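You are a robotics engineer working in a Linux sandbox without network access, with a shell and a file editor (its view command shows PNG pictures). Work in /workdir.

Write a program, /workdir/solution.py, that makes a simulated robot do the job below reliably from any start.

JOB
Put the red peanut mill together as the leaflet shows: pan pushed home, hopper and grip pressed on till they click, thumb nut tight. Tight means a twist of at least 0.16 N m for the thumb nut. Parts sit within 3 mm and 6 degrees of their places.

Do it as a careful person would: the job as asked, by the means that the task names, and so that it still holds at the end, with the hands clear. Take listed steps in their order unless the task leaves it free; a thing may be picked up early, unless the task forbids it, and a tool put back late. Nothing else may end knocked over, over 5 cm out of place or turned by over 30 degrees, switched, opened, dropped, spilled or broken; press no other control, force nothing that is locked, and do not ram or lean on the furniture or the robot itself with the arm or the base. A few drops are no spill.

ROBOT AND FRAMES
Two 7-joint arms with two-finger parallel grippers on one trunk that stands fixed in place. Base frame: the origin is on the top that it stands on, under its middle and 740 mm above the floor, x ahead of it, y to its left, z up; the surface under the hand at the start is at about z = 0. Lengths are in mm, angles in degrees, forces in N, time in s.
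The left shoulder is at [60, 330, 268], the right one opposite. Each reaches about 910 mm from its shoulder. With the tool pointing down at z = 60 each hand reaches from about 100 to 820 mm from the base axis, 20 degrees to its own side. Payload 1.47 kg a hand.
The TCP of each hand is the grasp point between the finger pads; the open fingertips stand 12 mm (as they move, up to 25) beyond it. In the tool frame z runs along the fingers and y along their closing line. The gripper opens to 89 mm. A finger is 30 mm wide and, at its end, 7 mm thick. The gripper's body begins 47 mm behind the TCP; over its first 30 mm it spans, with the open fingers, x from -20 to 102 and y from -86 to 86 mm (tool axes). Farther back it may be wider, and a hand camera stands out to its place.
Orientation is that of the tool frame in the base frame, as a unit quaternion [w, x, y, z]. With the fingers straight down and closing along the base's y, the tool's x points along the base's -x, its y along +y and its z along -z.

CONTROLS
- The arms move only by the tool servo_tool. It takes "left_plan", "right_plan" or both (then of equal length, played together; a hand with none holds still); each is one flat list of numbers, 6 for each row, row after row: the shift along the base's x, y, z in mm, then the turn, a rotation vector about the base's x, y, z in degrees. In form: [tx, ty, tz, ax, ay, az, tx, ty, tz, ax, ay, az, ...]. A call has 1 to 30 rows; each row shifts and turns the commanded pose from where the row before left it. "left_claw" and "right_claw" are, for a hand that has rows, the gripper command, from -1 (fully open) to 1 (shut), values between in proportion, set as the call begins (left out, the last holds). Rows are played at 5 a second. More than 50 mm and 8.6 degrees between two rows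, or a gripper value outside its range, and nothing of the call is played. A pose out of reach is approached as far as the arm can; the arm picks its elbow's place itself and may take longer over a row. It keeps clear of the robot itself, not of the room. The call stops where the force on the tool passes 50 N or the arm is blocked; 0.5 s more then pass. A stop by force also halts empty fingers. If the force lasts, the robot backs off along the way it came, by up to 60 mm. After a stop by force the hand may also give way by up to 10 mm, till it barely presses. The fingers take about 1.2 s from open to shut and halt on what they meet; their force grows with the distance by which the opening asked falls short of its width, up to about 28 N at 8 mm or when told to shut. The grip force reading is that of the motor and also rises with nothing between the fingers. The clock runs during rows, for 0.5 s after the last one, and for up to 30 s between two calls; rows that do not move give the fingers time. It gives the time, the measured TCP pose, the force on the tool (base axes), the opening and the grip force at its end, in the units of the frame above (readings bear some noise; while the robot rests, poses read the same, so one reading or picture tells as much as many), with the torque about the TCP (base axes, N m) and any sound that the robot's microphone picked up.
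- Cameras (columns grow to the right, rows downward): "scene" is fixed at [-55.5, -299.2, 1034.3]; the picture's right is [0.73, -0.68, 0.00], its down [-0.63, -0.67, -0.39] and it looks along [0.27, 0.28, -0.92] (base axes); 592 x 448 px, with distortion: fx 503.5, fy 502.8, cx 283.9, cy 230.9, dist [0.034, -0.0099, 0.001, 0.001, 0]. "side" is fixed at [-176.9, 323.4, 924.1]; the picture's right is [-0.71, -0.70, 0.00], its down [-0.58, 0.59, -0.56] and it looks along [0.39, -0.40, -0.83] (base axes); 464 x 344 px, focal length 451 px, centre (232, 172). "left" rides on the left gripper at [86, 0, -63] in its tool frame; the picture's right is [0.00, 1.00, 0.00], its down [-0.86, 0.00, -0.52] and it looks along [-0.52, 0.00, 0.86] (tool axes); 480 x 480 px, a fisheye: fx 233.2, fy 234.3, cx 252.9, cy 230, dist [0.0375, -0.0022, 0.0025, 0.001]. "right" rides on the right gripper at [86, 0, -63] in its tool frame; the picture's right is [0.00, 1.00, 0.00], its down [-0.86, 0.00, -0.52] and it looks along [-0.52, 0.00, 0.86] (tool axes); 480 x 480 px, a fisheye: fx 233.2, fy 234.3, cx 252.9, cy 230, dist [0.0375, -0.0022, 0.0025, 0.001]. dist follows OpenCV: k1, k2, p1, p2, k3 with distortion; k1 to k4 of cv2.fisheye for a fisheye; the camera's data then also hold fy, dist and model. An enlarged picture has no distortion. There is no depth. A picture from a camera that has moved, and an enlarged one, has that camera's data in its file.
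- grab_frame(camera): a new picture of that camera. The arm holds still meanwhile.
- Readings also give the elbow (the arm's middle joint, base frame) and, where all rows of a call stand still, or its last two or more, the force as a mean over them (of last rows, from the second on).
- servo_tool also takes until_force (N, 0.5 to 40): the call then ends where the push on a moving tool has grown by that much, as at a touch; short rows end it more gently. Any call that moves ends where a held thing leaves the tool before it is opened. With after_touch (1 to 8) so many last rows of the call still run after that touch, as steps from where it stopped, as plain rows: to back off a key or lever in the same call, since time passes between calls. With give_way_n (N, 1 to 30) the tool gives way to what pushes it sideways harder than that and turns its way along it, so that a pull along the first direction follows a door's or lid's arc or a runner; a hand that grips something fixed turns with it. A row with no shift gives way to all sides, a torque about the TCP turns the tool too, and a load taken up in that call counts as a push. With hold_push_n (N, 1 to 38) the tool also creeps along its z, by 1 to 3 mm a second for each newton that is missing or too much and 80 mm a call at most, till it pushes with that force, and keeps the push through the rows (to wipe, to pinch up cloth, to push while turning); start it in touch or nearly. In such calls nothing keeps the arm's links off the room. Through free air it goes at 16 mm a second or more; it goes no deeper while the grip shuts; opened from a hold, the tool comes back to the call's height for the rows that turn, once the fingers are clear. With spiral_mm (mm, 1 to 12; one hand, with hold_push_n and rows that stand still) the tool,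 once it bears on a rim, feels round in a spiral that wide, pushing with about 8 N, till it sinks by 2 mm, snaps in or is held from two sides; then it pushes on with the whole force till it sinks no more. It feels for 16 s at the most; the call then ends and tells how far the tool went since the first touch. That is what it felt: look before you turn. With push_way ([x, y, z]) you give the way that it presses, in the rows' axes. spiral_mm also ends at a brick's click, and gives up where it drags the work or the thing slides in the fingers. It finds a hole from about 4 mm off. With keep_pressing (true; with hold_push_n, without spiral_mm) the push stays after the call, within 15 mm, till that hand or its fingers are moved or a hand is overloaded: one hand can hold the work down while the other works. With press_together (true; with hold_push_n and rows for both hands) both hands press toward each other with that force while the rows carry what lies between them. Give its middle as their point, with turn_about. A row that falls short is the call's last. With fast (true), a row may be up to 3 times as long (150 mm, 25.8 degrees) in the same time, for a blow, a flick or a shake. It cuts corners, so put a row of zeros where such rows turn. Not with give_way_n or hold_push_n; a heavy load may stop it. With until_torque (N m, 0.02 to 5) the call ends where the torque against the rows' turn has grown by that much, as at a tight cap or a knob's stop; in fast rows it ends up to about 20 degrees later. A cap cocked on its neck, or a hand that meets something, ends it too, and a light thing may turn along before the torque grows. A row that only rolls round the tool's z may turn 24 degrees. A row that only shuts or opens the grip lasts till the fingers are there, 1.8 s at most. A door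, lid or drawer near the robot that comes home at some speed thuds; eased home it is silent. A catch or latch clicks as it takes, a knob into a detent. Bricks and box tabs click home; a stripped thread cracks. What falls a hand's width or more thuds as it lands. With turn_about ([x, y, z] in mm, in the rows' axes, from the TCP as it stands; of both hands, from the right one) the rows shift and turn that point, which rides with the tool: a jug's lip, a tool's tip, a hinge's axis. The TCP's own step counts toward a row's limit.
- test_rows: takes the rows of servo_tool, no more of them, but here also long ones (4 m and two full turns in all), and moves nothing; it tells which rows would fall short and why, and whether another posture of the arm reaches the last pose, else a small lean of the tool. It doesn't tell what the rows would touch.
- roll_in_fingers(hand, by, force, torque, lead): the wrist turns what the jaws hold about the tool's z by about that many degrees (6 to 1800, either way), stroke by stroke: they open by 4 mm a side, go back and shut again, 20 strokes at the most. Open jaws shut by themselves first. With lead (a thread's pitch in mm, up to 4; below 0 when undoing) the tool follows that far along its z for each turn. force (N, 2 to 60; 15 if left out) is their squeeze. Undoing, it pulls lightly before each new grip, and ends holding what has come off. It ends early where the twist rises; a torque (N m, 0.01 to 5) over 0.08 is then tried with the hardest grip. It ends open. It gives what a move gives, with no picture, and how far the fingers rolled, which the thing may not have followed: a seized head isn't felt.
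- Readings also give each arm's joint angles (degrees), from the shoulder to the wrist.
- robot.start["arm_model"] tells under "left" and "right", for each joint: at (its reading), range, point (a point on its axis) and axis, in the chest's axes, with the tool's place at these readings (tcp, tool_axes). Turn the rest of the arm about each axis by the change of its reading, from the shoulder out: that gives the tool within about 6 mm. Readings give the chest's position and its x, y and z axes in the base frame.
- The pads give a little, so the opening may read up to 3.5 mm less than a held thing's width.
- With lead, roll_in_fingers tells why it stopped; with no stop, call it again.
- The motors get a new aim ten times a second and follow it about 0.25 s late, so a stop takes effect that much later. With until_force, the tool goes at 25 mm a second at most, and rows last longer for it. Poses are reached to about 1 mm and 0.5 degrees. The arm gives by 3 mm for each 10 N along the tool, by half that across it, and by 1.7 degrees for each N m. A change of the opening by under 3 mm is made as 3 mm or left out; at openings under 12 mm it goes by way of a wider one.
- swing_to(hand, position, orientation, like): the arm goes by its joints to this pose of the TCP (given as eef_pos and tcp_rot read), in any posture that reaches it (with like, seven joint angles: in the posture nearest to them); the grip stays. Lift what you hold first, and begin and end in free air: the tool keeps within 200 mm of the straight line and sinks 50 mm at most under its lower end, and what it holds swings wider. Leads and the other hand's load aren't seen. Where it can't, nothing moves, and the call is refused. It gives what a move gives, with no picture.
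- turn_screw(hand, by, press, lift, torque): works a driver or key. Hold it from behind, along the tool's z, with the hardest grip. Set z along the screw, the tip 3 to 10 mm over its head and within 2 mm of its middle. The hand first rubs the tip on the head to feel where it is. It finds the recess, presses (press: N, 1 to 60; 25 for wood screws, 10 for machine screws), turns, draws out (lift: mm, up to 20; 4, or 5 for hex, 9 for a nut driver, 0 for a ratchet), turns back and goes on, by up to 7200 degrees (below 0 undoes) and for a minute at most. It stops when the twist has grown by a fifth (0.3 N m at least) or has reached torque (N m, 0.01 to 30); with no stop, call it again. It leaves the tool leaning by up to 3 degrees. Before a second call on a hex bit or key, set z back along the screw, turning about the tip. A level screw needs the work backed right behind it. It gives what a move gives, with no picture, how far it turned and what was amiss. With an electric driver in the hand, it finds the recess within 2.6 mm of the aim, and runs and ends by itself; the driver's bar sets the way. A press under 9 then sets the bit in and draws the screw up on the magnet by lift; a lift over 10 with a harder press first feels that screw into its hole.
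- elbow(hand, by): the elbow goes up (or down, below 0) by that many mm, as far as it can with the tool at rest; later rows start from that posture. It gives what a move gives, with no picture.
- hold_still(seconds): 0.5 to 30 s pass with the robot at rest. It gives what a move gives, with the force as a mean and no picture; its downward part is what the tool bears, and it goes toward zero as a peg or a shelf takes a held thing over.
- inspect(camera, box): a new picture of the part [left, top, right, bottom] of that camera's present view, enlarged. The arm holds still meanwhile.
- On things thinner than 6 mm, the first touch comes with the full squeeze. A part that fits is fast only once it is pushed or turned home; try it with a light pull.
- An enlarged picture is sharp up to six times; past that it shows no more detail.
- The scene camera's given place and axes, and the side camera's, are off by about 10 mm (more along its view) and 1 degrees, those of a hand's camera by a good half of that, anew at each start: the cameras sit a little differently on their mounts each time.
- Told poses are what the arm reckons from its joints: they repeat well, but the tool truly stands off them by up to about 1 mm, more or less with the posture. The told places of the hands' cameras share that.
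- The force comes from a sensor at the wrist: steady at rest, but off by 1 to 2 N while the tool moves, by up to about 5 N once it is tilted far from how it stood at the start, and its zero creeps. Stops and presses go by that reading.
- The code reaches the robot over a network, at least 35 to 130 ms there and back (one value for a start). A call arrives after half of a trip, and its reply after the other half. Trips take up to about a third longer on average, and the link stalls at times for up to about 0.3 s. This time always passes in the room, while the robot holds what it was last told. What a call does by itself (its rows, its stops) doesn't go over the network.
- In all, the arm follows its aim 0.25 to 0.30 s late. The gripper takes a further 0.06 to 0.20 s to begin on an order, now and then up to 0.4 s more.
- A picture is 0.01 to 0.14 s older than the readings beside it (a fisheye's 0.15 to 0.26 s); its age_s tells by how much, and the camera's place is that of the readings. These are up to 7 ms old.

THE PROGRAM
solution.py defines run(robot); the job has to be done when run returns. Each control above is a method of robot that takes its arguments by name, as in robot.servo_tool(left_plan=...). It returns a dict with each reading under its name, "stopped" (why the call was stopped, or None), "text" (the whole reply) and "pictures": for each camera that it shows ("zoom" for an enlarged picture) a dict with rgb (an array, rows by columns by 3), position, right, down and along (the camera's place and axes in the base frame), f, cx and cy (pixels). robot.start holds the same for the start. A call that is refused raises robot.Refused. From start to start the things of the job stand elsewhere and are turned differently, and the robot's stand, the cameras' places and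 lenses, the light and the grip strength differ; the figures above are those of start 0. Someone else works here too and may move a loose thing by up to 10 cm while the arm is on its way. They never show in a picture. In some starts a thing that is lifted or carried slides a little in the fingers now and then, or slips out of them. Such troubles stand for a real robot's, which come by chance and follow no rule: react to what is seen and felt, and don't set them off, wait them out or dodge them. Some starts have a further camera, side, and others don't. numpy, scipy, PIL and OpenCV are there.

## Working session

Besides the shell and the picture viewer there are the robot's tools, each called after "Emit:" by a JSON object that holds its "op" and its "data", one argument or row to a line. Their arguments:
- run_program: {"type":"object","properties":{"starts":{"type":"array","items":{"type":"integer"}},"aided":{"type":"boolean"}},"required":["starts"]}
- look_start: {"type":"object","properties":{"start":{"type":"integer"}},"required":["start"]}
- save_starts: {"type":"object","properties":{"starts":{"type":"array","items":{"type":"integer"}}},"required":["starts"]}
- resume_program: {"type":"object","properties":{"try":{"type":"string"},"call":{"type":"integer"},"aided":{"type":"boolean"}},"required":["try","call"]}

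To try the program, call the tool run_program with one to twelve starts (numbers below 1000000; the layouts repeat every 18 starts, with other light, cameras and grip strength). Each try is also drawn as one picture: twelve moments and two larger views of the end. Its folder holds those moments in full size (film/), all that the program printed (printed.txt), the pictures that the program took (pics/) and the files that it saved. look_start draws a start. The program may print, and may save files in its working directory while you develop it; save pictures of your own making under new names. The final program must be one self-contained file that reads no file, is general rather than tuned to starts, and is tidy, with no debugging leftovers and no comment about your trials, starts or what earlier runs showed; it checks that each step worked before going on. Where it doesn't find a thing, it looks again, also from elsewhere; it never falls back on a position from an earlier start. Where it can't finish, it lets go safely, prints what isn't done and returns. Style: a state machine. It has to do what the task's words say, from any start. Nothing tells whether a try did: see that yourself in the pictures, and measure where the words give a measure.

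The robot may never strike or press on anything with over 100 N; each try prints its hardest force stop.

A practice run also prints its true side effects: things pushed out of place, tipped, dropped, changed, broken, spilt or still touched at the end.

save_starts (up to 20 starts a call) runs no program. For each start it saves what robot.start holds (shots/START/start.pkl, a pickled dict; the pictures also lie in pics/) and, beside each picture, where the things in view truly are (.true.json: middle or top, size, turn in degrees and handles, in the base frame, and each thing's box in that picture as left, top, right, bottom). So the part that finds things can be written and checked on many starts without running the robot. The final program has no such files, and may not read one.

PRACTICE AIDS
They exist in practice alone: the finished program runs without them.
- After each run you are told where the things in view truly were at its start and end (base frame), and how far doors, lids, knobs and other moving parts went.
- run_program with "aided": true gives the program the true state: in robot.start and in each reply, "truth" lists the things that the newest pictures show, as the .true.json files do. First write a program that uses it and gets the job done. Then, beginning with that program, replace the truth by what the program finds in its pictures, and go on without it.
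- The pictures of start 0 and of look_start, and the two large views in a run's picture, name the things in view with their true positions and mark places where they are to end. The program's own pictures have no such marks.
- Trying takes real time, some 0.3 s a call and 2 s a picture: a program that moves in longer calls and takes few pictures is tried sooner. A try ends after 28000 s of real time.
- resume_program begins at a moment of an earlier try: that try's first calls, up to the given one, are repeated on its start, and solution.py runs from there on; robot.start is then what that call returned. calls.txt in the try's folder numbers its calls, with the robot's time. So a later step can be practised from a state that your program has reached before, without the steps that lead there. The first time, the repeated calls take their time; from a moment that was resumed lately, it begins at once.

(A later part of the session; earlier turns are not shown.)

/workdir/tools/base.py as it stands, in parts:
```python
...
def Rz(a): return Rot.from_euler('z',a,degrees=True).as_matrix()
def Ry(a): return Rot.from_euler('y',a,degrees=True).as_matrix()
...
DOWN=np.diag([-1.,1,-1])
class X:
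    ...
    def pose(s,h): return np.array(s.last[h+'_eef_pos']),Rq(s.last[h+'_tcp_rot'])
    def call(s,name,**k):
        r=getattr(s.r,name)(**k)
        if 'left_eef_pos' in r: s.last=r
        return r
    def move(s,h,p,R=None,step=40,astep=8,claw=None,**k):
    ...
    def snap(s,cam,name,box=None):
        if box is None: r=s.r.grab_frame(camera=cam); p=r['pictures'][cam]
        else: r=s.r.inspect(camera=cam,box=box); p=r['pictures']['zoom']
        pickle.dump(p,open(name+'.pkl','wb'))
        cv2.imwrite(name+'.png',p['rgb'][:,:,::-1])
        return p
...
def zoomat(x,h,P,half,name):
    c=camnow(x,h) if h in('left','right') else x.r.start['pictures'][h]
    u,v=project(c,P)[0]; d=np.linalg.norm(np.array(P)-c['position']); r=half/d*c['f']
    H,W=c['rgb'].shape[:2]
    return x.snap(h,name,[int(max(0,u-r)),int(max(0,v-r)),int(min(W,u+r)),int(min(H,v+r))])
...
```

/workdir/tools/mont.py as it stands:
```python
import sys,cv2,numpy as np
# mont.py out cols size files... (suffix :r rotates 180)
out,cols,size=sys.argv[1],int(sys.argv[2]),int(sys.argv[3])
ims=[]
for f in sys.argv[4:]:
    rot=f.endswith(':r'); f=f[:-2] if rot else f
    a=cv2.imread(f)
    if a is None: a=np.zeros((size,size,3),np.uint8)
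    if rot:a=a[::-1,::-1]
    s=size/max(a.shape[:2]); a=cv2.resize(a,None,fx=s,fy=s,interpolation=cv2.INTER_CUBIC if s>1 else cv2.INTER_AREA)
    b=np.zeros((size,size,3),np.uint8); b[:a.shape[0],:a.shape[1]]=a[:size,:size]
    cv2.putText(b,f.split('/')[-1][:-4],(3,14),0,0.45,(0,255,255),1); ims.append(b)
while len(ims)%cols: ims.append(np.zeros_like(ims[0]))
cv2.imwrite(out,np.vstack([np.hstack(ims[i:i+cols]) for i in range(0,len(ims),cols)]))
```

View /workdir/view/a.png

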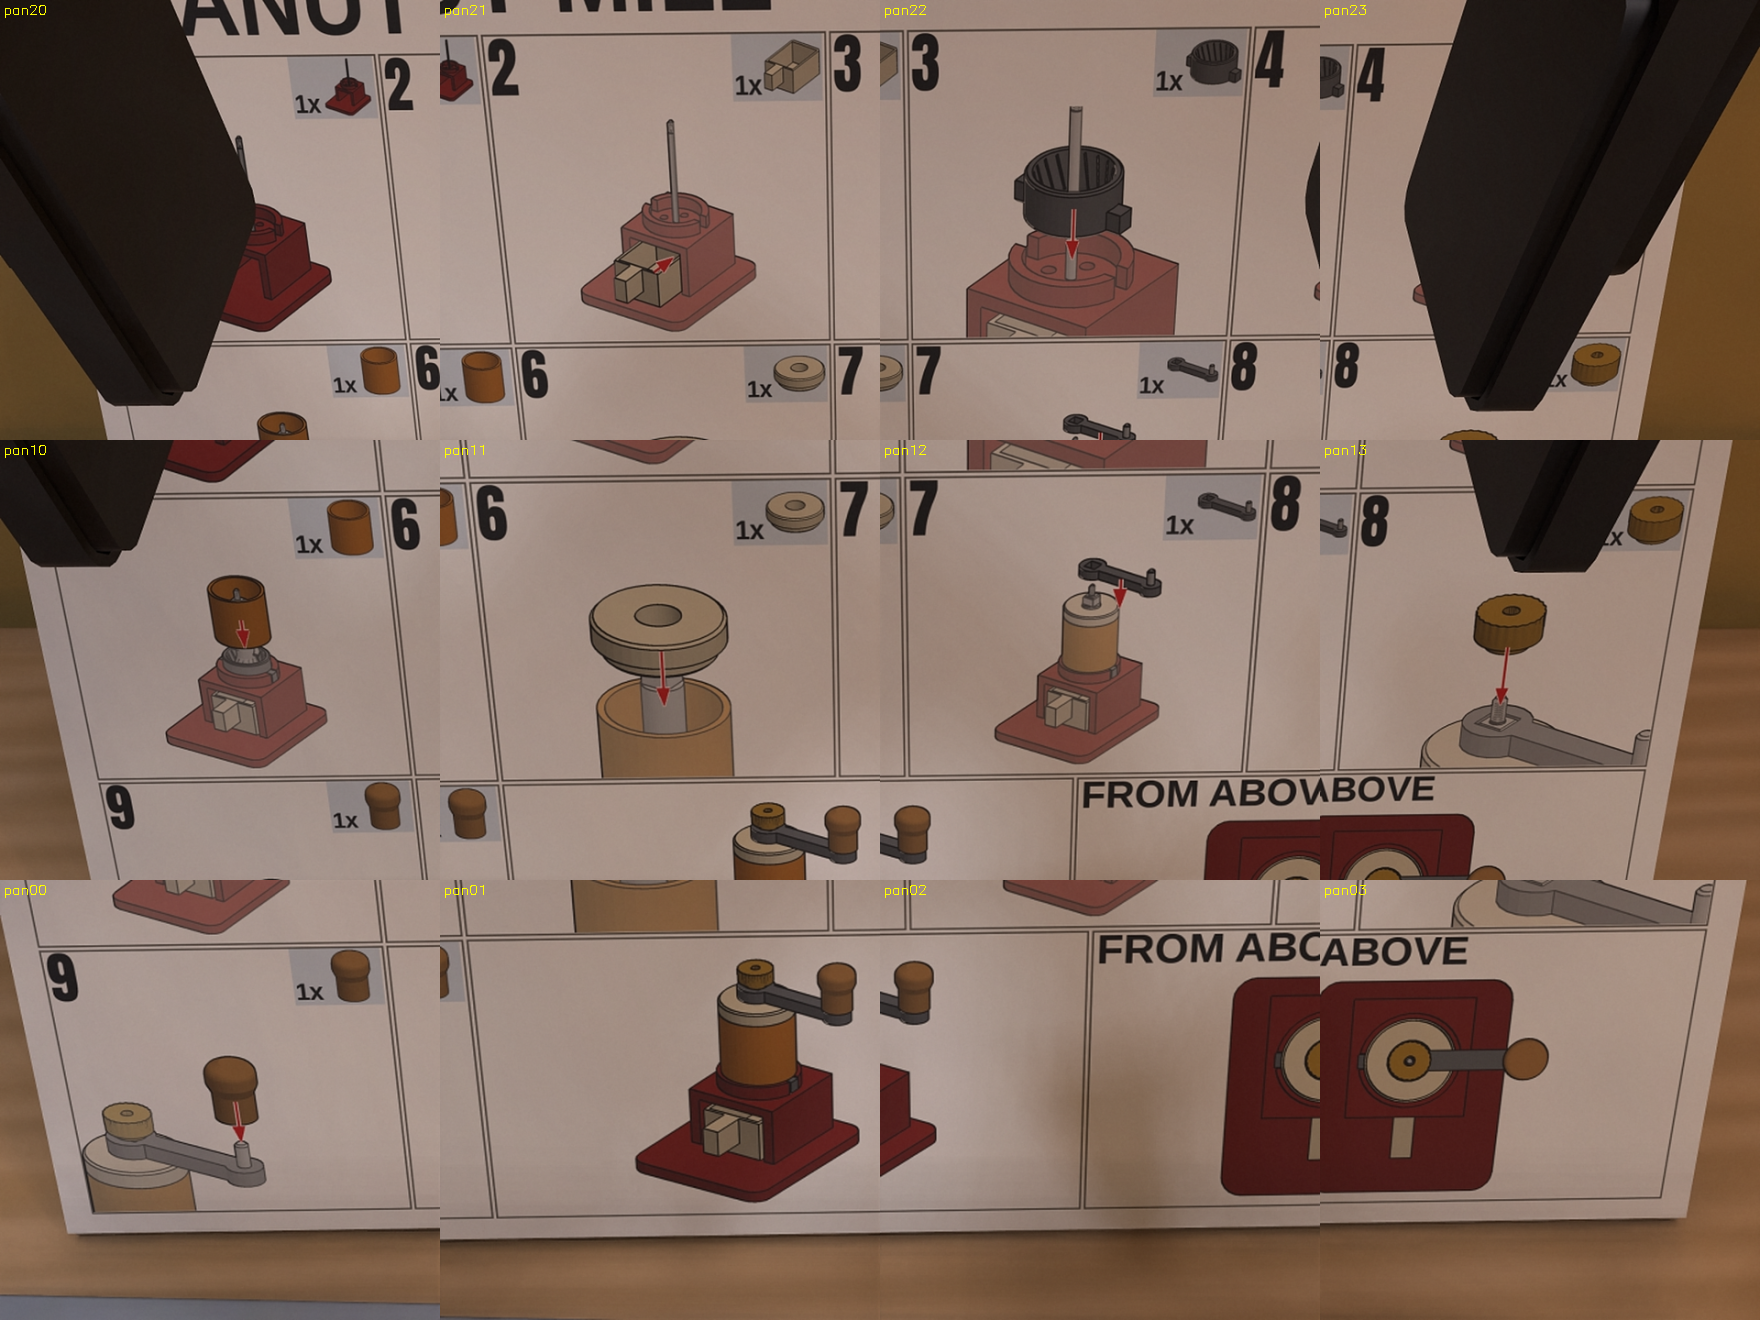

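View /workdir/view/b.png

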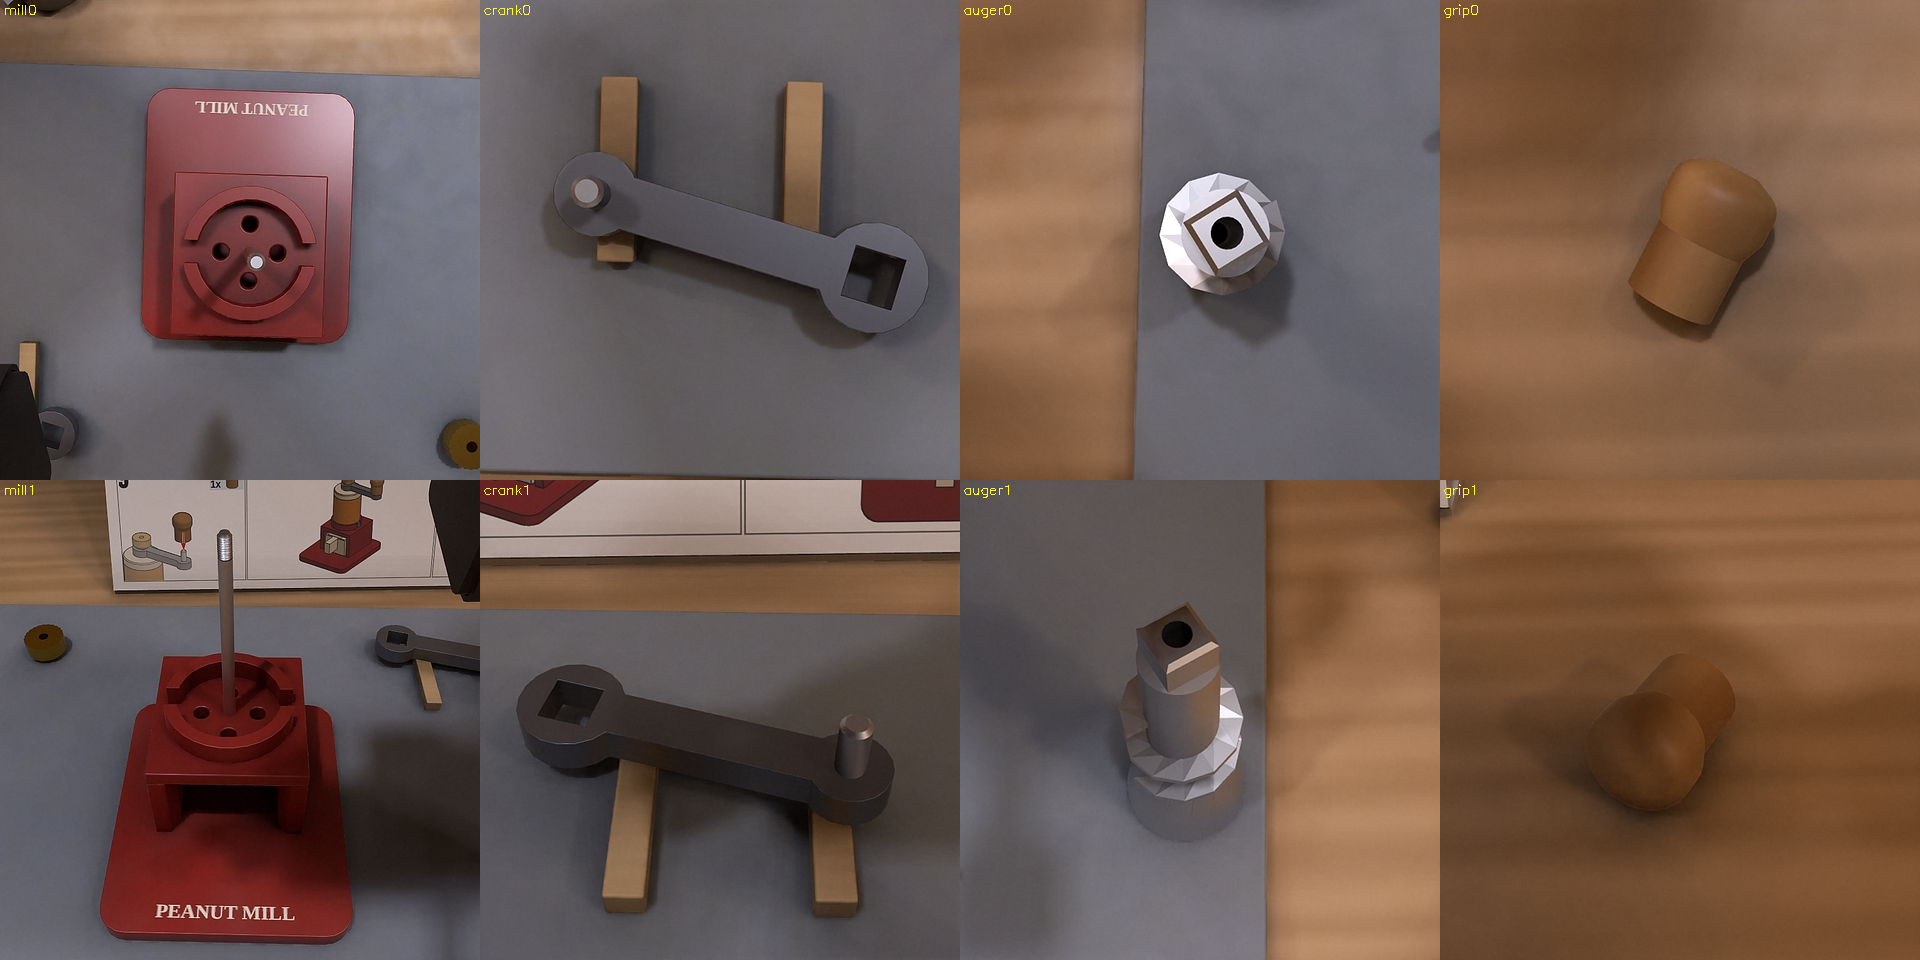

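View /workdir/view/c.png

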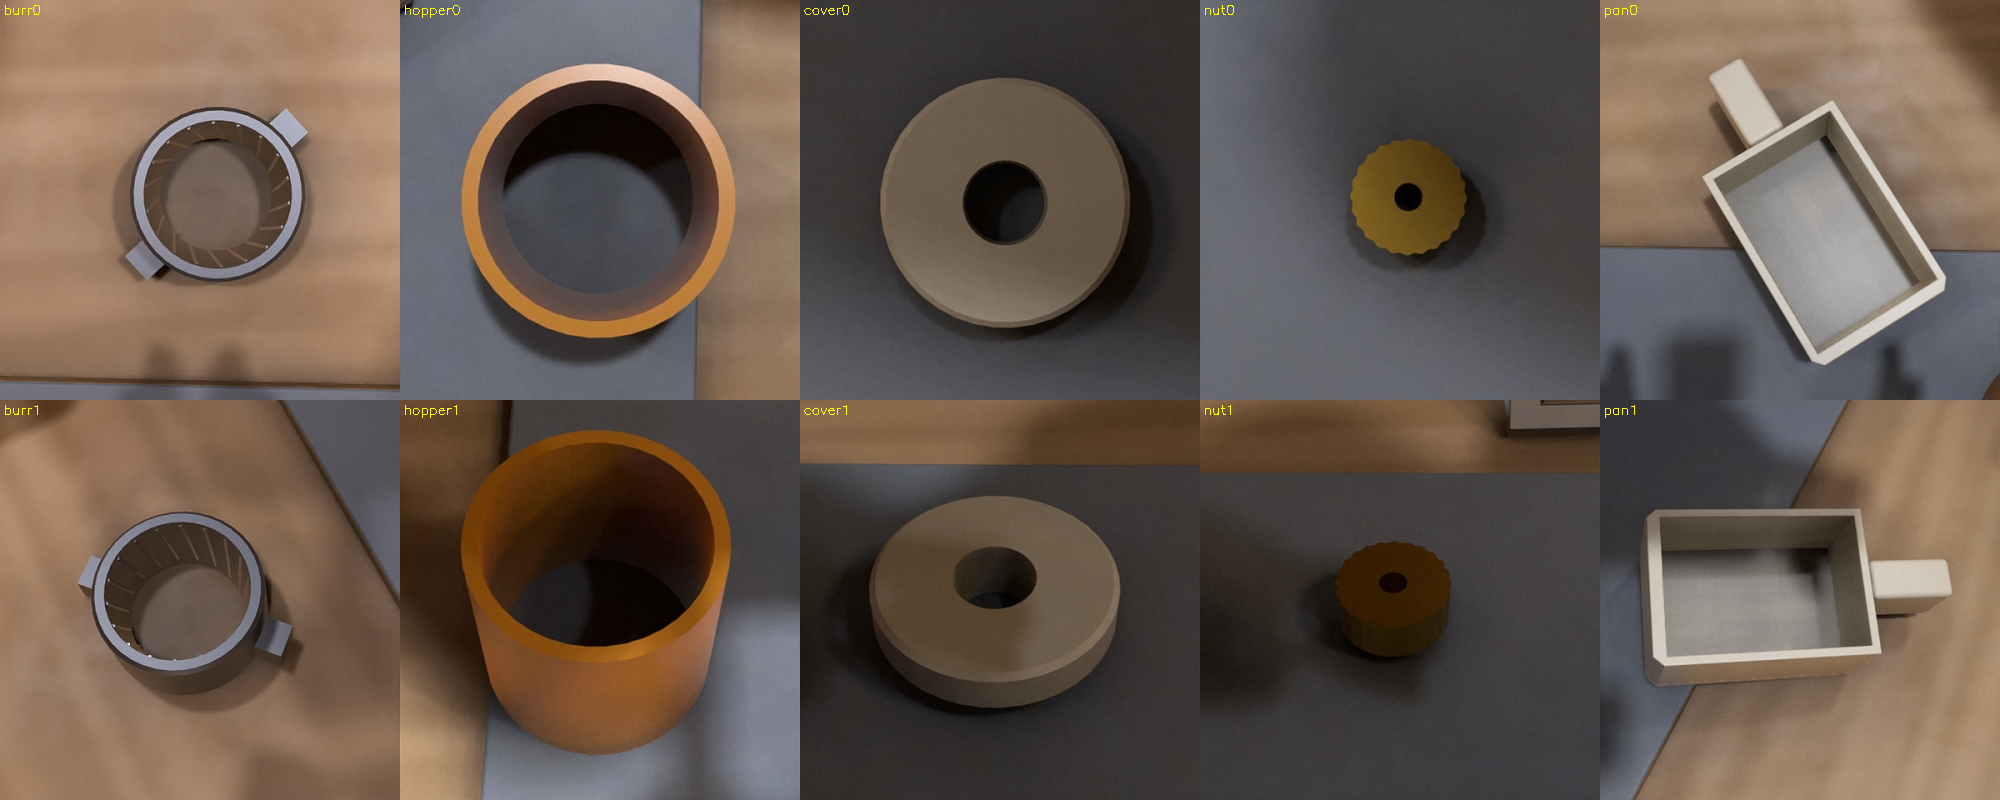

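```bash
cd /workdir
python3 - <<'E'
s=open('/workdir/tools/base.py').read()
s=s.replace("        pickle.dump(p,open(name+'.pkl','wb'))","        p=dict(p); p['cam']=cam\n        if cam in('left','right'): p['tool']=s.pose(cam); p['width']=s.last[cam+'_width']; p['joints']=s.last[cam+'_joint angles']\n        pickle.dump(p,open(name+'.pkl','wb'))")
open('/workdir/tools/base.py','w').write(s)
E
cat tools/base.py > solution.py; cat >> solution.py <<'E'
def run(robot):
    x=X(robot)
    r=x.move('left',[300,350,350])
    def views(h,n,P,dist,half,L,full=False):
        for k,(yaw,pitch) in enumerate(L):
            p,R=x.pose(h)
            if p[2]<260: x.move(h,np.r_[p[:2],260])
            R=Rz(yaw)@Ry(-pitch)@DOWN
            al=R@np.array([-.5177,0,.8556]); c=np.array(P)-al*dist; q=c-R@np.array([86,0,-63.])
            x.move(h,np.r_[q[:2],max(q[2],260)],R)
            x.move(h,q,R); x.call('hold_still',seconds=0.5)
            print(n,k,np.round(x.pose(h)[0]-q,1))
            zoomat(x,h,P,half,f'{h[0]}_{n}{k}')
            if full: x.snap(h,f'{h[0]}_full_{n}{k}')
    views('right','mill',[255,-20,80],270,105,[(0,-31),(0,0),(45,0),(90,-10),(90,30),(135,0),(170,-10),(50,35),(20,30),(-40,-10)],True)
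    views('right','crank',[363,-169,29],200,58,[(0,-31),(0,10),(80,20),(130,0)])
    views('right','auger',[250,-306,54],220,58,[(0,-31),(-20,5),(90,15),(170,20)])
    views('right','grip',[356,-417,14],200,30,[(0,-31),(0,10),(80,10),(155,20)])
    views('right','burr',[91,-144,12],200,40,[(90,-31),(90,0),(150,20),(190,10)])
    x.move('right',np.r_[x.pose('right')[0][:2],300])
    x.move('right',[330,-300,300],Rz(90)@DOWN)
    x.move('right',[300,-350,330],DOWN)
    views('left','mill',[255,-20,80],270,105,[(0,-31),(0,0),(-45,0),(-90,-10),(-90,30),(-135,0),(-170,-10),(-50,35),(-20,30)],True)
    for n,P,half in [('hopper',[229,263,36],48),('cover',[378,222,17],38),('nut',[380,114,16],25)]:
        views('left',n,P,200,half,[(0,-31),(0,10),(-90,30)])
    views('left','pan',[140,167,23],210,62,[(-60,-31),(-90,0),(-150,25),(-190,10)])
E
```

```text
(no output)
```

Emit:
{"op": "run_program", "data": {
  "starts": [0]
}}

```text
start 0: the program ran to its end; ended at 240 s after 250 calls; force stops 0; side effects: none; picture: runs/004_start0/film.png
truly, at the start (base frame, mm): peanut mill middle [244.0, -20.0, 90.0], turned -91.0 degrees; catch pan middle [140.0, 167.0, 23.0], turned -60.0 degrees; ring burr middle [91.0, -144.0, 12.0], turned -47.0 degrees; auger middle [250.0, -306.0, 54.0], turned 122.0 degrees; hopper cover middle [378.0, 222.0, 17.0], turned 101.0 degrees; crank middle [363.0, -169.0, 29.0], turned -107.0 degrees; hopper middle [229.0, 263.0, 36.0], turned -175.0 degrees; thumb nut middle [380.0, 114.0, 16.0], turned 69.0 degrees; crank grip middle [356.0, -417.0, 14.0], turned -99.0 degrees; mill leaflet middle [558.0, -130.0, 133.0], turned -89.0 degrees; mill board middle [294.0, -21.0, 12.0], turned -91.0 degrees
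truly, at the end (base frame, mm): peanut mill middle [244.0, -20.0, 90.0], turned -91.0 degrees; catch pan middle [140.0, 167.0, 23.0], turned -60.0 degrees; ring burr middle [91.0, -144.0, 12.0], turned -47.0 degrees; auger middle [250.0, -306.0, 54.0], turned 122.0 degrees; hopper cover middle [378.0, 222.0, 17.0], turned 101.0 degrees; crank middle [363.0, -169.0, 29.0], turned -107.0 degrees; hopper middle [229.0, 263.0, 36.0], turned -175.0 degrees; thumb nut middle [380.0, 114.0, 16.0], turned 69.0 degrees; crank grip middle [356.0, -417.0, 14.0], turned -99.0 degrees; mill board middle [294.0, -21.0, 12.0], turned -91.0 degrees; mill leaflet middle [558.0, -130.0, 133.0], turned -89.0 degrees
mill 0 [ 0.4 -0.7 -0.4]
mill 1 [-0.  -0.1  0.3]
mill 2 [-0.2  0.3  0.6]
mill 3 [0.5 0.4 0. ]
mill 4 [-0.7  3.1 57.9]
mill 5 [-26.8 -55.6  12.9]
mill 6 [-13.8 -85.    8.3]
mill 7 [-0.  -0.1 19.4]
mill 8 [-0.4 -0.4 -0.3]
mill 9 [-0.6 -0.7  0.2]
crank 0 [0.5 0.4 0.2]
crank 1 [-0.2  0.1  0.7]
crank 2 [ -1.5   2.3 133.3]
crank 3 [-22.  -33.5 122.7]
auger 0 [ 0.6 -0.4  0.2]
auger 1 [-0.3 -0.   0.9]
auger 2 [-7.3 17.1 93.4]
auger 3 [-73.5 -28.7 100.1]
grip 0 [-0.1  1.  -0.5]
grip 1 [-0.2  0.1  0.2]
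grip 2 [-11.8  15.6 143.8]
grip 3 [-66.5   4.3 152.8]
burr 0 [0.7 0.  0.8]
burr 1 [ -0.4   0.3 101.3]
burr 2 [-12.7   2.8 152.6]
burr 3 [ -2.5 -28.3 145.5]
mill 0 [-0.3  0.9 -0. ]
mill 1 [-0.3 -0.3 -0. ]
mill 2 [-0.2  0.3  0.2]
mill 3 [0.6 0.3 1. ]
mill 4 [ 0.  -1.9 17.7]
mill 5 [-23.2  49.4  13. ]
mill 6 [-9.8 80.7  7.8]
mill 7 [-0.2 -0.6  0.2]
mill 8 [-0.1  1.2 -0.2]
hopper 0 [ 0.1 -0.4  0.2]
hopper 1 [-0.1  0.1 99.6]
hopper 2 [-34.6 -66.2 138.8]
cover 0 [ 0.5 -1.   1.1]
cover 1 [-0.4 -0.3  0.5]
cover 2 [-10.3 -20.7 158.1]
nut 0 [-0.6 -0.4 -0.6]
nut 1 [-0.5 -0.2 -0. ]
nut 2 [ -6.6 -11.4 157.4]
pan 0 [ 0.2  0.8 -0.1]
pan 1 [-1.   0.4  0.5]
pan 2 [-28.8  -6.6 142.2]
pan 3 [-11.6  33.9 127.9]
```

```bash
cd /workdir; cat runs/004_start0/printed.txt | tr '\n' ';'
```

```text
mill 0 [ 0.4 -0.7 -0.4];mill 1 [-0.  -0.1  0.3];mill 2 [-0.2  0.3  0.6];mill 3 [0.5 0.4 0. ];mill 4 [-0.7  3.1 57.9];mill 5 [-26.8 -55.6  12.9];mill 6 [-13.8 -85.    8.3];mill 7 [-0.  -0.1 19.4];mill 8 [-0.4 -0.4 -0.3];mill 9 [-0.6 -0.7  0.2];crank 0 [0.5 0.4 0.2];crank 1 [-0.2  0.1  0.7];crank 2 [ -1.5   2.3 133.3];crank 3 [-22.  -33.5 122.7];auger 0 [ 0.6 -0.4  0.2];auger 1 [-0.3 -0.   0.9];auger 2 [-7.3 17.1 93.4];auger 3 [-73.5 -28.7 100.1];grip 0 [-0.1  1.  -0.5];grip 1 [-0.2  0.1  0.2];grip 2 [-11.8  15.6 143.8];grip 3 [-66.5   4.3 152.8];burr 0 [0.7 0.  0.8];burr 1 [ -0.4   0.3 101.3];burr 2 [-12.7   2.8 152.6];burr 3 [ -2.5 -28.3 145.5];mill 0 [-0.3  0.9 -0. ];mill 1 [-0.3 -0.3 -0. ];mill 2 [-0.2  0.3  0.2];mill 3 [0.6 0.3 1. ];mill 4 [ 0.  -1.9 17.7];mill 5 [-23.2  49.4  13. ];mill 6 [-9.8 80.7  7.8];mill 7 [-0.2 -0.6  0.2];mill 8 [-0.1  1.2 -0.2];hopper 0 [ 0.1 -0.4  0.2];hopper 1 [-0.1  0.1 99.6];hopper 2 [-34.6 -66.2 138.8];cover 0 [ 0.5 -1.   1.1];cover 1 [-0.4 -0.3  0.5];cover 2 [-10.3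 -20.7 158.1];nut 0 [-0.6 -0.4 -0.6];nut 1 [-0.5 -0.2 -0. ];nut 2 [ -6.6 -11.4 157.4];pan 0 [ 0.2  0.8 -0.1];pan 1 [-1.   0.4  0.5];pan 2 [-28.8  -6.6 142.2];pan 3 [-11.6  33.9 127.9];
```

View /workdir/runs/004_start0/film.png

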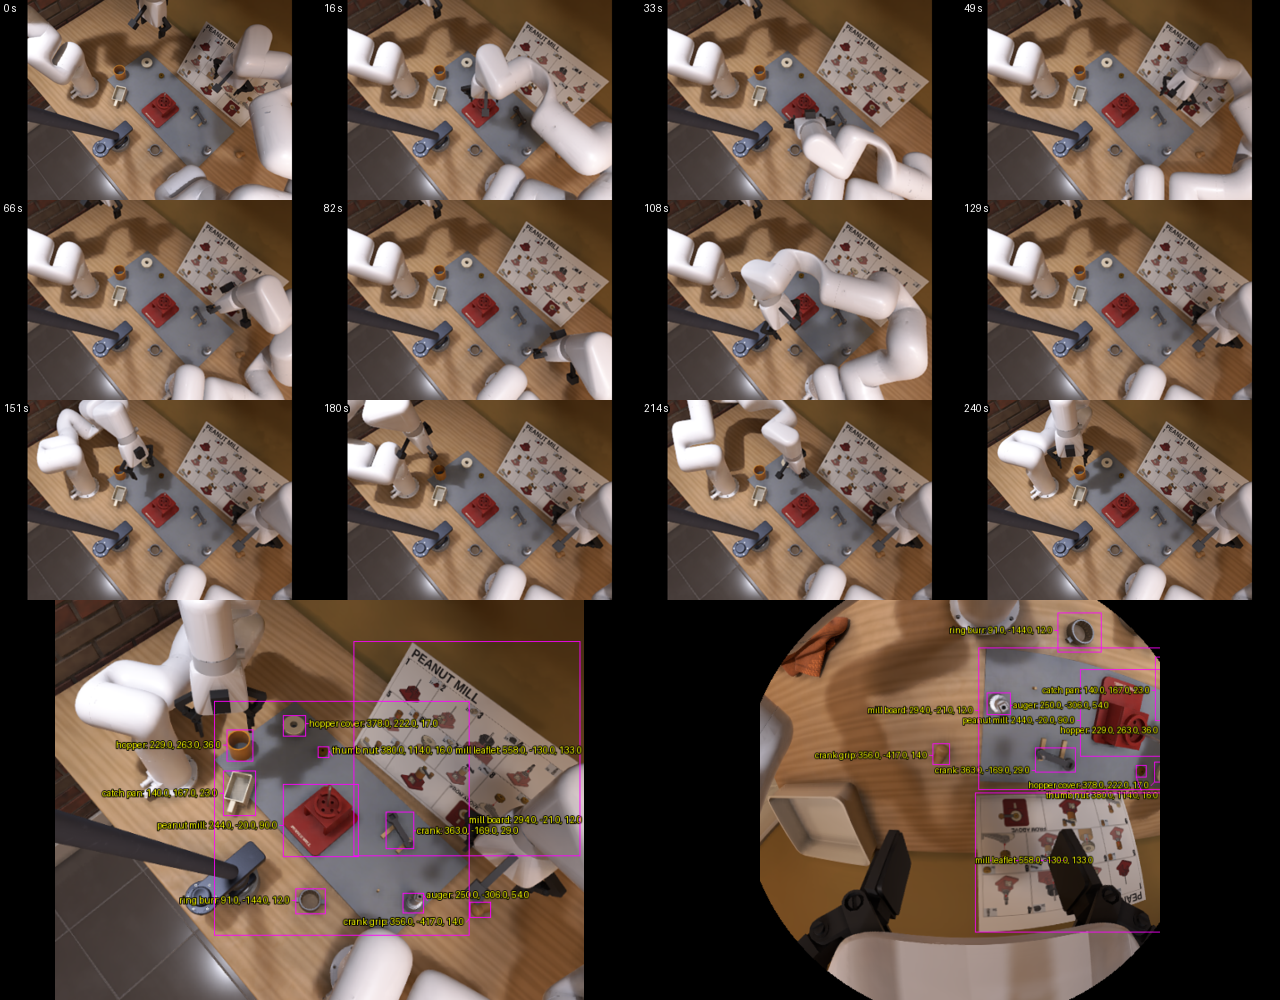

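```bash
cd /workdir/runs/004_start0; python3 -c "
import pickle,glob,numpy as np
for f in sorted(glob.glob('[lr]_*.pkl')):
    if 'full' in f: continue
    p=pickle.load(open(f,'rb')); print(f,p['tool'][0],np.round(p['tool'][1][:,2],2),p['joints'],round(p['f']))
"
```

```text
l_cover0.pkl [419.2 221.  119.8] [-0.52 -0.   -0.86] [35.8, 16.1, -24.6, 116.5, 12.2, 80.1, -175.3] 1245
l_cover1.pkl [341.6 221.7 120.9] [ 0.17  0.   -0.99] [34.1, -31.3, -13.3, 166.7, -18.3, 36.1, -143.9] 1245
l_cover2.pkl [367.7 270.6 260. ] [ 0.13 -0.39 -0.91] [104.6, -115.7, -42.3, 143.1, -63.9, 113.8, -175.5] 1579
l_hopper0.pkl [269.8 262.6 137.9] [-0.52  0.01 -0.86] [104.2, -96.3, -72.4, 141.3, -48.6, 116.2, -102.4] 966
l_hopper1.pkl [192.9 263.1 239. ] [ 0.17 -0.   -0.99] [52.3, -87.1, -7.7, 166.4, -15.4, 94.0, -130.6] 1326
l_hopper2.pkl [194.4 266.1 259.7] [ 0.18 -0.03 -0.98] [53.9, -87.0, -8.6, 162.9, -16.1, 95.9, -133.9] 1386
l_mill0.pkl [295.1 -19.1 251.7] [-0.51  0.   -0.86] [66.8, 7.6, -24.4, 105.3, 23.2, 92.1, -142.2] 563
l_mill1.pkl [200.9 -20.3 248. ] [ 0.01 -0.   -1.  ] [79.1, -18.9, -9.8, 132.5, -3.7, 66.1, -109.0] 562
l_mill2.pkl [216.8  18.3 248.2] [-0.01  0.   -1.  ] [83.1, -25.2, -17.4, 136.7, -7.6, 68.0, -154.7] 562
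l_mill3.pkl [255.6   4.1 255.8] [-0.    0.17 -0.99] [147.9, -42.7, -66.6, 119.8, -38.0, 92.3, -175.1] 562
l_mill4.pkl [255.  108.7 216.3] [ 0.   -0.5  -0.87] [114.9, -115.6, -55.1, 160.8, -68.0, 95.7, -175.4] 572
l_mill5.pkl [269.8  67.4 261. ] [-0.05 -0.27 -0.96] [162.9, -115.5, -35.6, 137.3, -71.7, 129.3, -175.2] 588
l_mill6.pkl [268.6  64.8 262.6] [-0.04 -0.26 -0.97] [165.8, -115.6, -34.3, 136.4, -72.1, 131.5, -175.3] 590
l_mill7.pkl [164.5  87.  187. ] [ 0.37 -0.44 -0.82] [126.8, -102.6, -41.8, 179.3, -75.6, 93.3, -108.4] 562
l_mill8.pkl [132.2  25.9 198.4] [ 0.47 -0.18 -0.87] [144.6, -51.7, -41.3, 156.4, -62.0, 81.7, -64.8] 562
l_nut0.pkl [420.1 113.6 117.1] [-0.51 -0.   -0.86] [141.3, -77.4, -88.0, 104.8, -48.6, 100.9, -111.6] 1791
l_nut1.pkl [343.5 113.8 119.4] [ 0.17 -0.   -0.99] [121.1, -69.4, -72.9, 148.9, -74.8, 81.2, -87.5] 1791
l_nut2.pkl [373.4 171.9 258.3] [ 0.08 -0.45 -0.89] [121.1, -115.8, -45.4, 141.8, -70.8, 109.6, -175.2] 1791
l_pan0.pkl [160.5 132.6 134.6] [-0.26  0.45 -0.86] [146.1, -65.8, -74.8, 143.1, -39.9, 99.7, -130.4] 769
l_pan1.pkl [139.  190.1 140.2] [-0.  0. -1.] [117.8, -102.6, -48.7, 172.8, -49.7, 107.3, -157.9] 772
l_pan2.pkl [171.7 195.3 261.3] [-0.17 -0.16 -0.97] [145.8, -115.7, -28.6, 149.7, -38.9, 127.3, -175.4] 1068
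l_pan3.pkl [170.4 193.5 261.9] [-0.17 -0.15 -0.97] [148.0, -115.5, -28.4, 149.2, -38.9, 128.0, -175.6] 1068
r_auger0.pkl [ 291.2 -306.4  175.9] [-0.52  0.   -0.86] [100.9, -92.2, -67.1, 134.9, -44.1, 121.4, -109.5] 873
r_auger1.pkl [ 213.3 -292.8  177.2] [ 0.08 -0.03 -1.  ] [80.0, -104.7, -36.4, 169.8, -43.8, 112.7, -88.4] 880
r_auger2.pkl [ 242.7 -348.3  261.1] [ 0.06  0.21 -0.97] [91.5, -115.6, -28.1, 149.6, -41.1, 127.9, -175.7] 1092
r_auger3.pkl [ 244.5 -346.7  262.2] [ 0.05  0.21 -0.98] [93.8, -115.4, -28.0, 148.8, -41.3, 128.9, -175.8] 1092
r_burr0.pkl [  91.7 -103.3  114.5] [-0.   -0.52 -0.86] [159.1, -32.7, -72.8, 145.8, -26.6, 81.1, -158.9] 1175
r_burr1.pkl [  90.6 -161.2  221.4] [-0. -0. -1.] [130.7, -82.2, -31.0, 161.1, -30.8, 98.6, -148.9] 1686
r_burr2.pkl [ 124.6 -167.9  260.2] [-0.2   0.15 -0.97] [158.3, -115.7, -28.5, 152.2, -39.4, 124.0, -175.1] 1705
r_burr3.pkl [ 124.  -166.   260.9] [-0.2   0.15 -0.97] [160.3, -115.3, -28.3, 151.6, -39.6, 124.8, -175.7] 1709
r_crank0.pkl [ 404.2 -168.6  130.9] [-0.51 -0.01 -0.86] [130.8, -72.8, -86.7, 112.2, -45.2, 101.0, -115.7] 781
r_crank1.pkl [ 326.8 -168.9  133.1] [ 0.17 -0.   -0.99] [105.3, -72.4, -64.7, 156.9, -70.2, 82.5, -94.4] 787
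r_crank2.pkl [ 352.2 -219.3  257.9] [ 0.06  0.33 -0.94] [122.4, -116.1, -38.6, 141.3, -65.7, 121.9, -175.5] 1080
r_crank3.pkl [ 352.3 -215.9  259.8] [ 0.05  0.31 -0.95] [124.8, -115.1, -38.0, 140.2, -65.6, 123.4, -175.5] 1083
r_grip0.pkl [ 396.6 -416.   115.2] [-0.51 -0.   -0.86] [99.7, -87.0, -78.9, 116.1, -61.1, 122.3, -136.1] 1562
r_grip1.pkl [ 319.8 -416.9  117.6] [ 0.17  0.   -0.99] [48.3, -97.6, -68.3, 164.9, -76.2, 94.6, -147.1] 1576
r_grip2.pkl [ 337.9 -436.9  261.2] [ 0.11  0.13 -0.99] [96.9, -115.6, -31.2, 135.6, -63.2, 138.4, -175.4] 1791
r_grip3.pkl [ 338.  -435.3  262.4] [ 0.11  0.13 -0.99] [98.0, -115.8, -30.6, 135.3, -63.1, 139.1, -175.5] 1791
r_mill0.pkl [295.8 -20.7 251.3] [-0.52  0.   -0.85] [94.3, 3.8, -55.5, 111.1, 21.9, 92.4, -145.5] 559
r_mill1.pkl [201.2 -20.1 248.3] [ 0.01 -0.   -1.  ] [97.3, -29.5, -26.9, 138.1, -14.2, 69.4, -101.6] 562
r_mill2.pkl [216.8 -57.7 248.6] [ 0.  0. -1.] [103.6, -39.9, -35.1, 141.5, -22.6, 74.2, -143.1] 562
r_mill3.pkl [255.5 -43.4 254.8] [ 0.   -0.17 -0.98] [141.0, -49.6, -60.2, 125.8, -40.5, 95.8, -174.1] 562
r_mill4.pkl [ 254.3 -147.5  256.5] [-0.01  0.48 -0.88] [117.3, -116.0, -42.6, 156.2, -57.5, 103.2, -175.5] 608
r_mill5.pkl [ 266.2 -113.6  260.9] [-0.05  0.31 -0.95] [148.7, -115.8, -36.1, 143.3, -64.5, 123.9, -175.3] 589
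r_mill6.pkl [ 264.6 -109.1  263.1] [-0.05  0.29 -0.96] [153.1, -115.7, -34.7, 141.8, -65.0, 126.9, -175.1] 589
r_mill7.pkl [ 164.7 -127.7  206.2] [ 0.37  0.43 -0.82] [123.4, -115.5, -27.1, 181.0, -60.8, 101.5, -117.1] 576
r_mill8.pkl [131.9 -65.1 198.3] [ 0.47  0.17 -0.87] [131.3, -56.1, -29.0, 163.1, -54.8, 79.7, -69.8] 562
r_mill9.pkl [236.2  -5.4 255. ] [-0.14  0.11 -0.98] [127.3, -46.1, -56.7, 132.9, -29.4, 73.3, -53.1] 563
```

```bash
cd /workdir; cat > tools/ba.py <<'E'
import sys,glob,pickle,numpy as np,cv2
sys.path.insert(0,'/workdir/tools')
from base import *
from scipy.optimize import least_squares
def rays(p,uv):
    a=(uv[:,0]-p['cx'])/p['f']; b=(uv[:,1]-p['cy'])/p.get('fy',p['f'])
    if p.get('model')=='fisheye':
        td=np.hypot(a,b)+1e-12; t=td.copy(); k=p['dist']
        for _ in range(10): t=td/(1+k[0]*t**2+k[1]*t**4+k[2]*t**6+k[3]*t**8)
        return np.c_[np.sin(t)*a/td,np.sin(t)*b/td,np.cos(t)]
    v=np.c_[a,b,np.ones(len(a))]; return v/np.linalg.norm(v,axis=1,keepdims=True)
def camR(p):
    M=np.c_[p['right'],p['down'],p['along']]; U,_,V=np.linalg.svd(M); return U@V
if __name__=='__main__':
  d=sys.argv[1]
  for h in 'rl':
    P=[pickle.load(open(f,'rb')) for f in sorted(glob.glob(f'{d}/{h}_full*.pkl'))]
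    sift=cv2.SIFT_create(contrastThreshold=0.015,enable_precise_upscale=True)
    F=[sift.detectAndCompute(cv2.cvtColor(p['rgb'],cv2.COLOR_RGB2GRAY),None) for p in P]
    M=[]
    for i in range(len(P)):
      for j in range(i):
        if np.linalg.norm(P[i]['position']-P[j]['position'])<30: continue
        m=[a for a,b in cv2.BFMatcher().knnMatch(F[i][1],F[j][1],k=2) if a.distance<0.7*b.distance]
        if not m: continue
        u=np.array([F[i][0][a.queryIdx].pt for a in m]);v=np.array([F[j][0][a.trainIdx].pt for a in m])
        k=np.linalg.norm(u-v,axis=1)>4
        if k.sum()>3: M.append((i,j,rays(P[i],u[k]),rays(P[j],v[k])))
    def res(x):
        dR=Rot.from_rotvec(x[3:6]/300).as_matrix(); out=[]
        C=[(p['position']+camR(p)@x[:3],camR(p)@dR) for p in P]
        for i,j,a,b in M:
            t=C[i][0]-C[j][0]; A=a@C[i][1].T;B=b@C[j][1].T
            n1=np.cross(t,A);n2=np.cross(t,B)
            out.append(233*np.sum(n1*B,1)/np.sqrt((n1**2).sum(1)+(n2**2).sum(1)))
        return np.concatenate(out)
    x=np.zeros(6)
    for s in(3,1,.4): x=least_squares(res,x,loss='cauchy',f_scale=s).x
    r=res(x); print(h,len(r),np.median(abs(res(0*x))),np.median(abs(r)),x[:3].round(2),np.degrees(x[3:]/300).round(2))
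    np.save(f'{d}/he_{h}.npy',x)
E
python3 tools/ba.py runs/004_start0; d=runs/004_start0; python3 tools/mont.py view/a.png 3 640 $d/r_mill{0,8,4,7}.png $d/l_mill{4,7}.png
```

```text
r 2644 1.1244231466085721 0.3407216981098664 [-6.24  1.49 -0.95] [-0.38  0.43 -0.14]
l 2116 0.8923062865509468 0.5061612555995444 [ -0.39  -0.87 -10.96] [-0.58  0.07  0.59]
```

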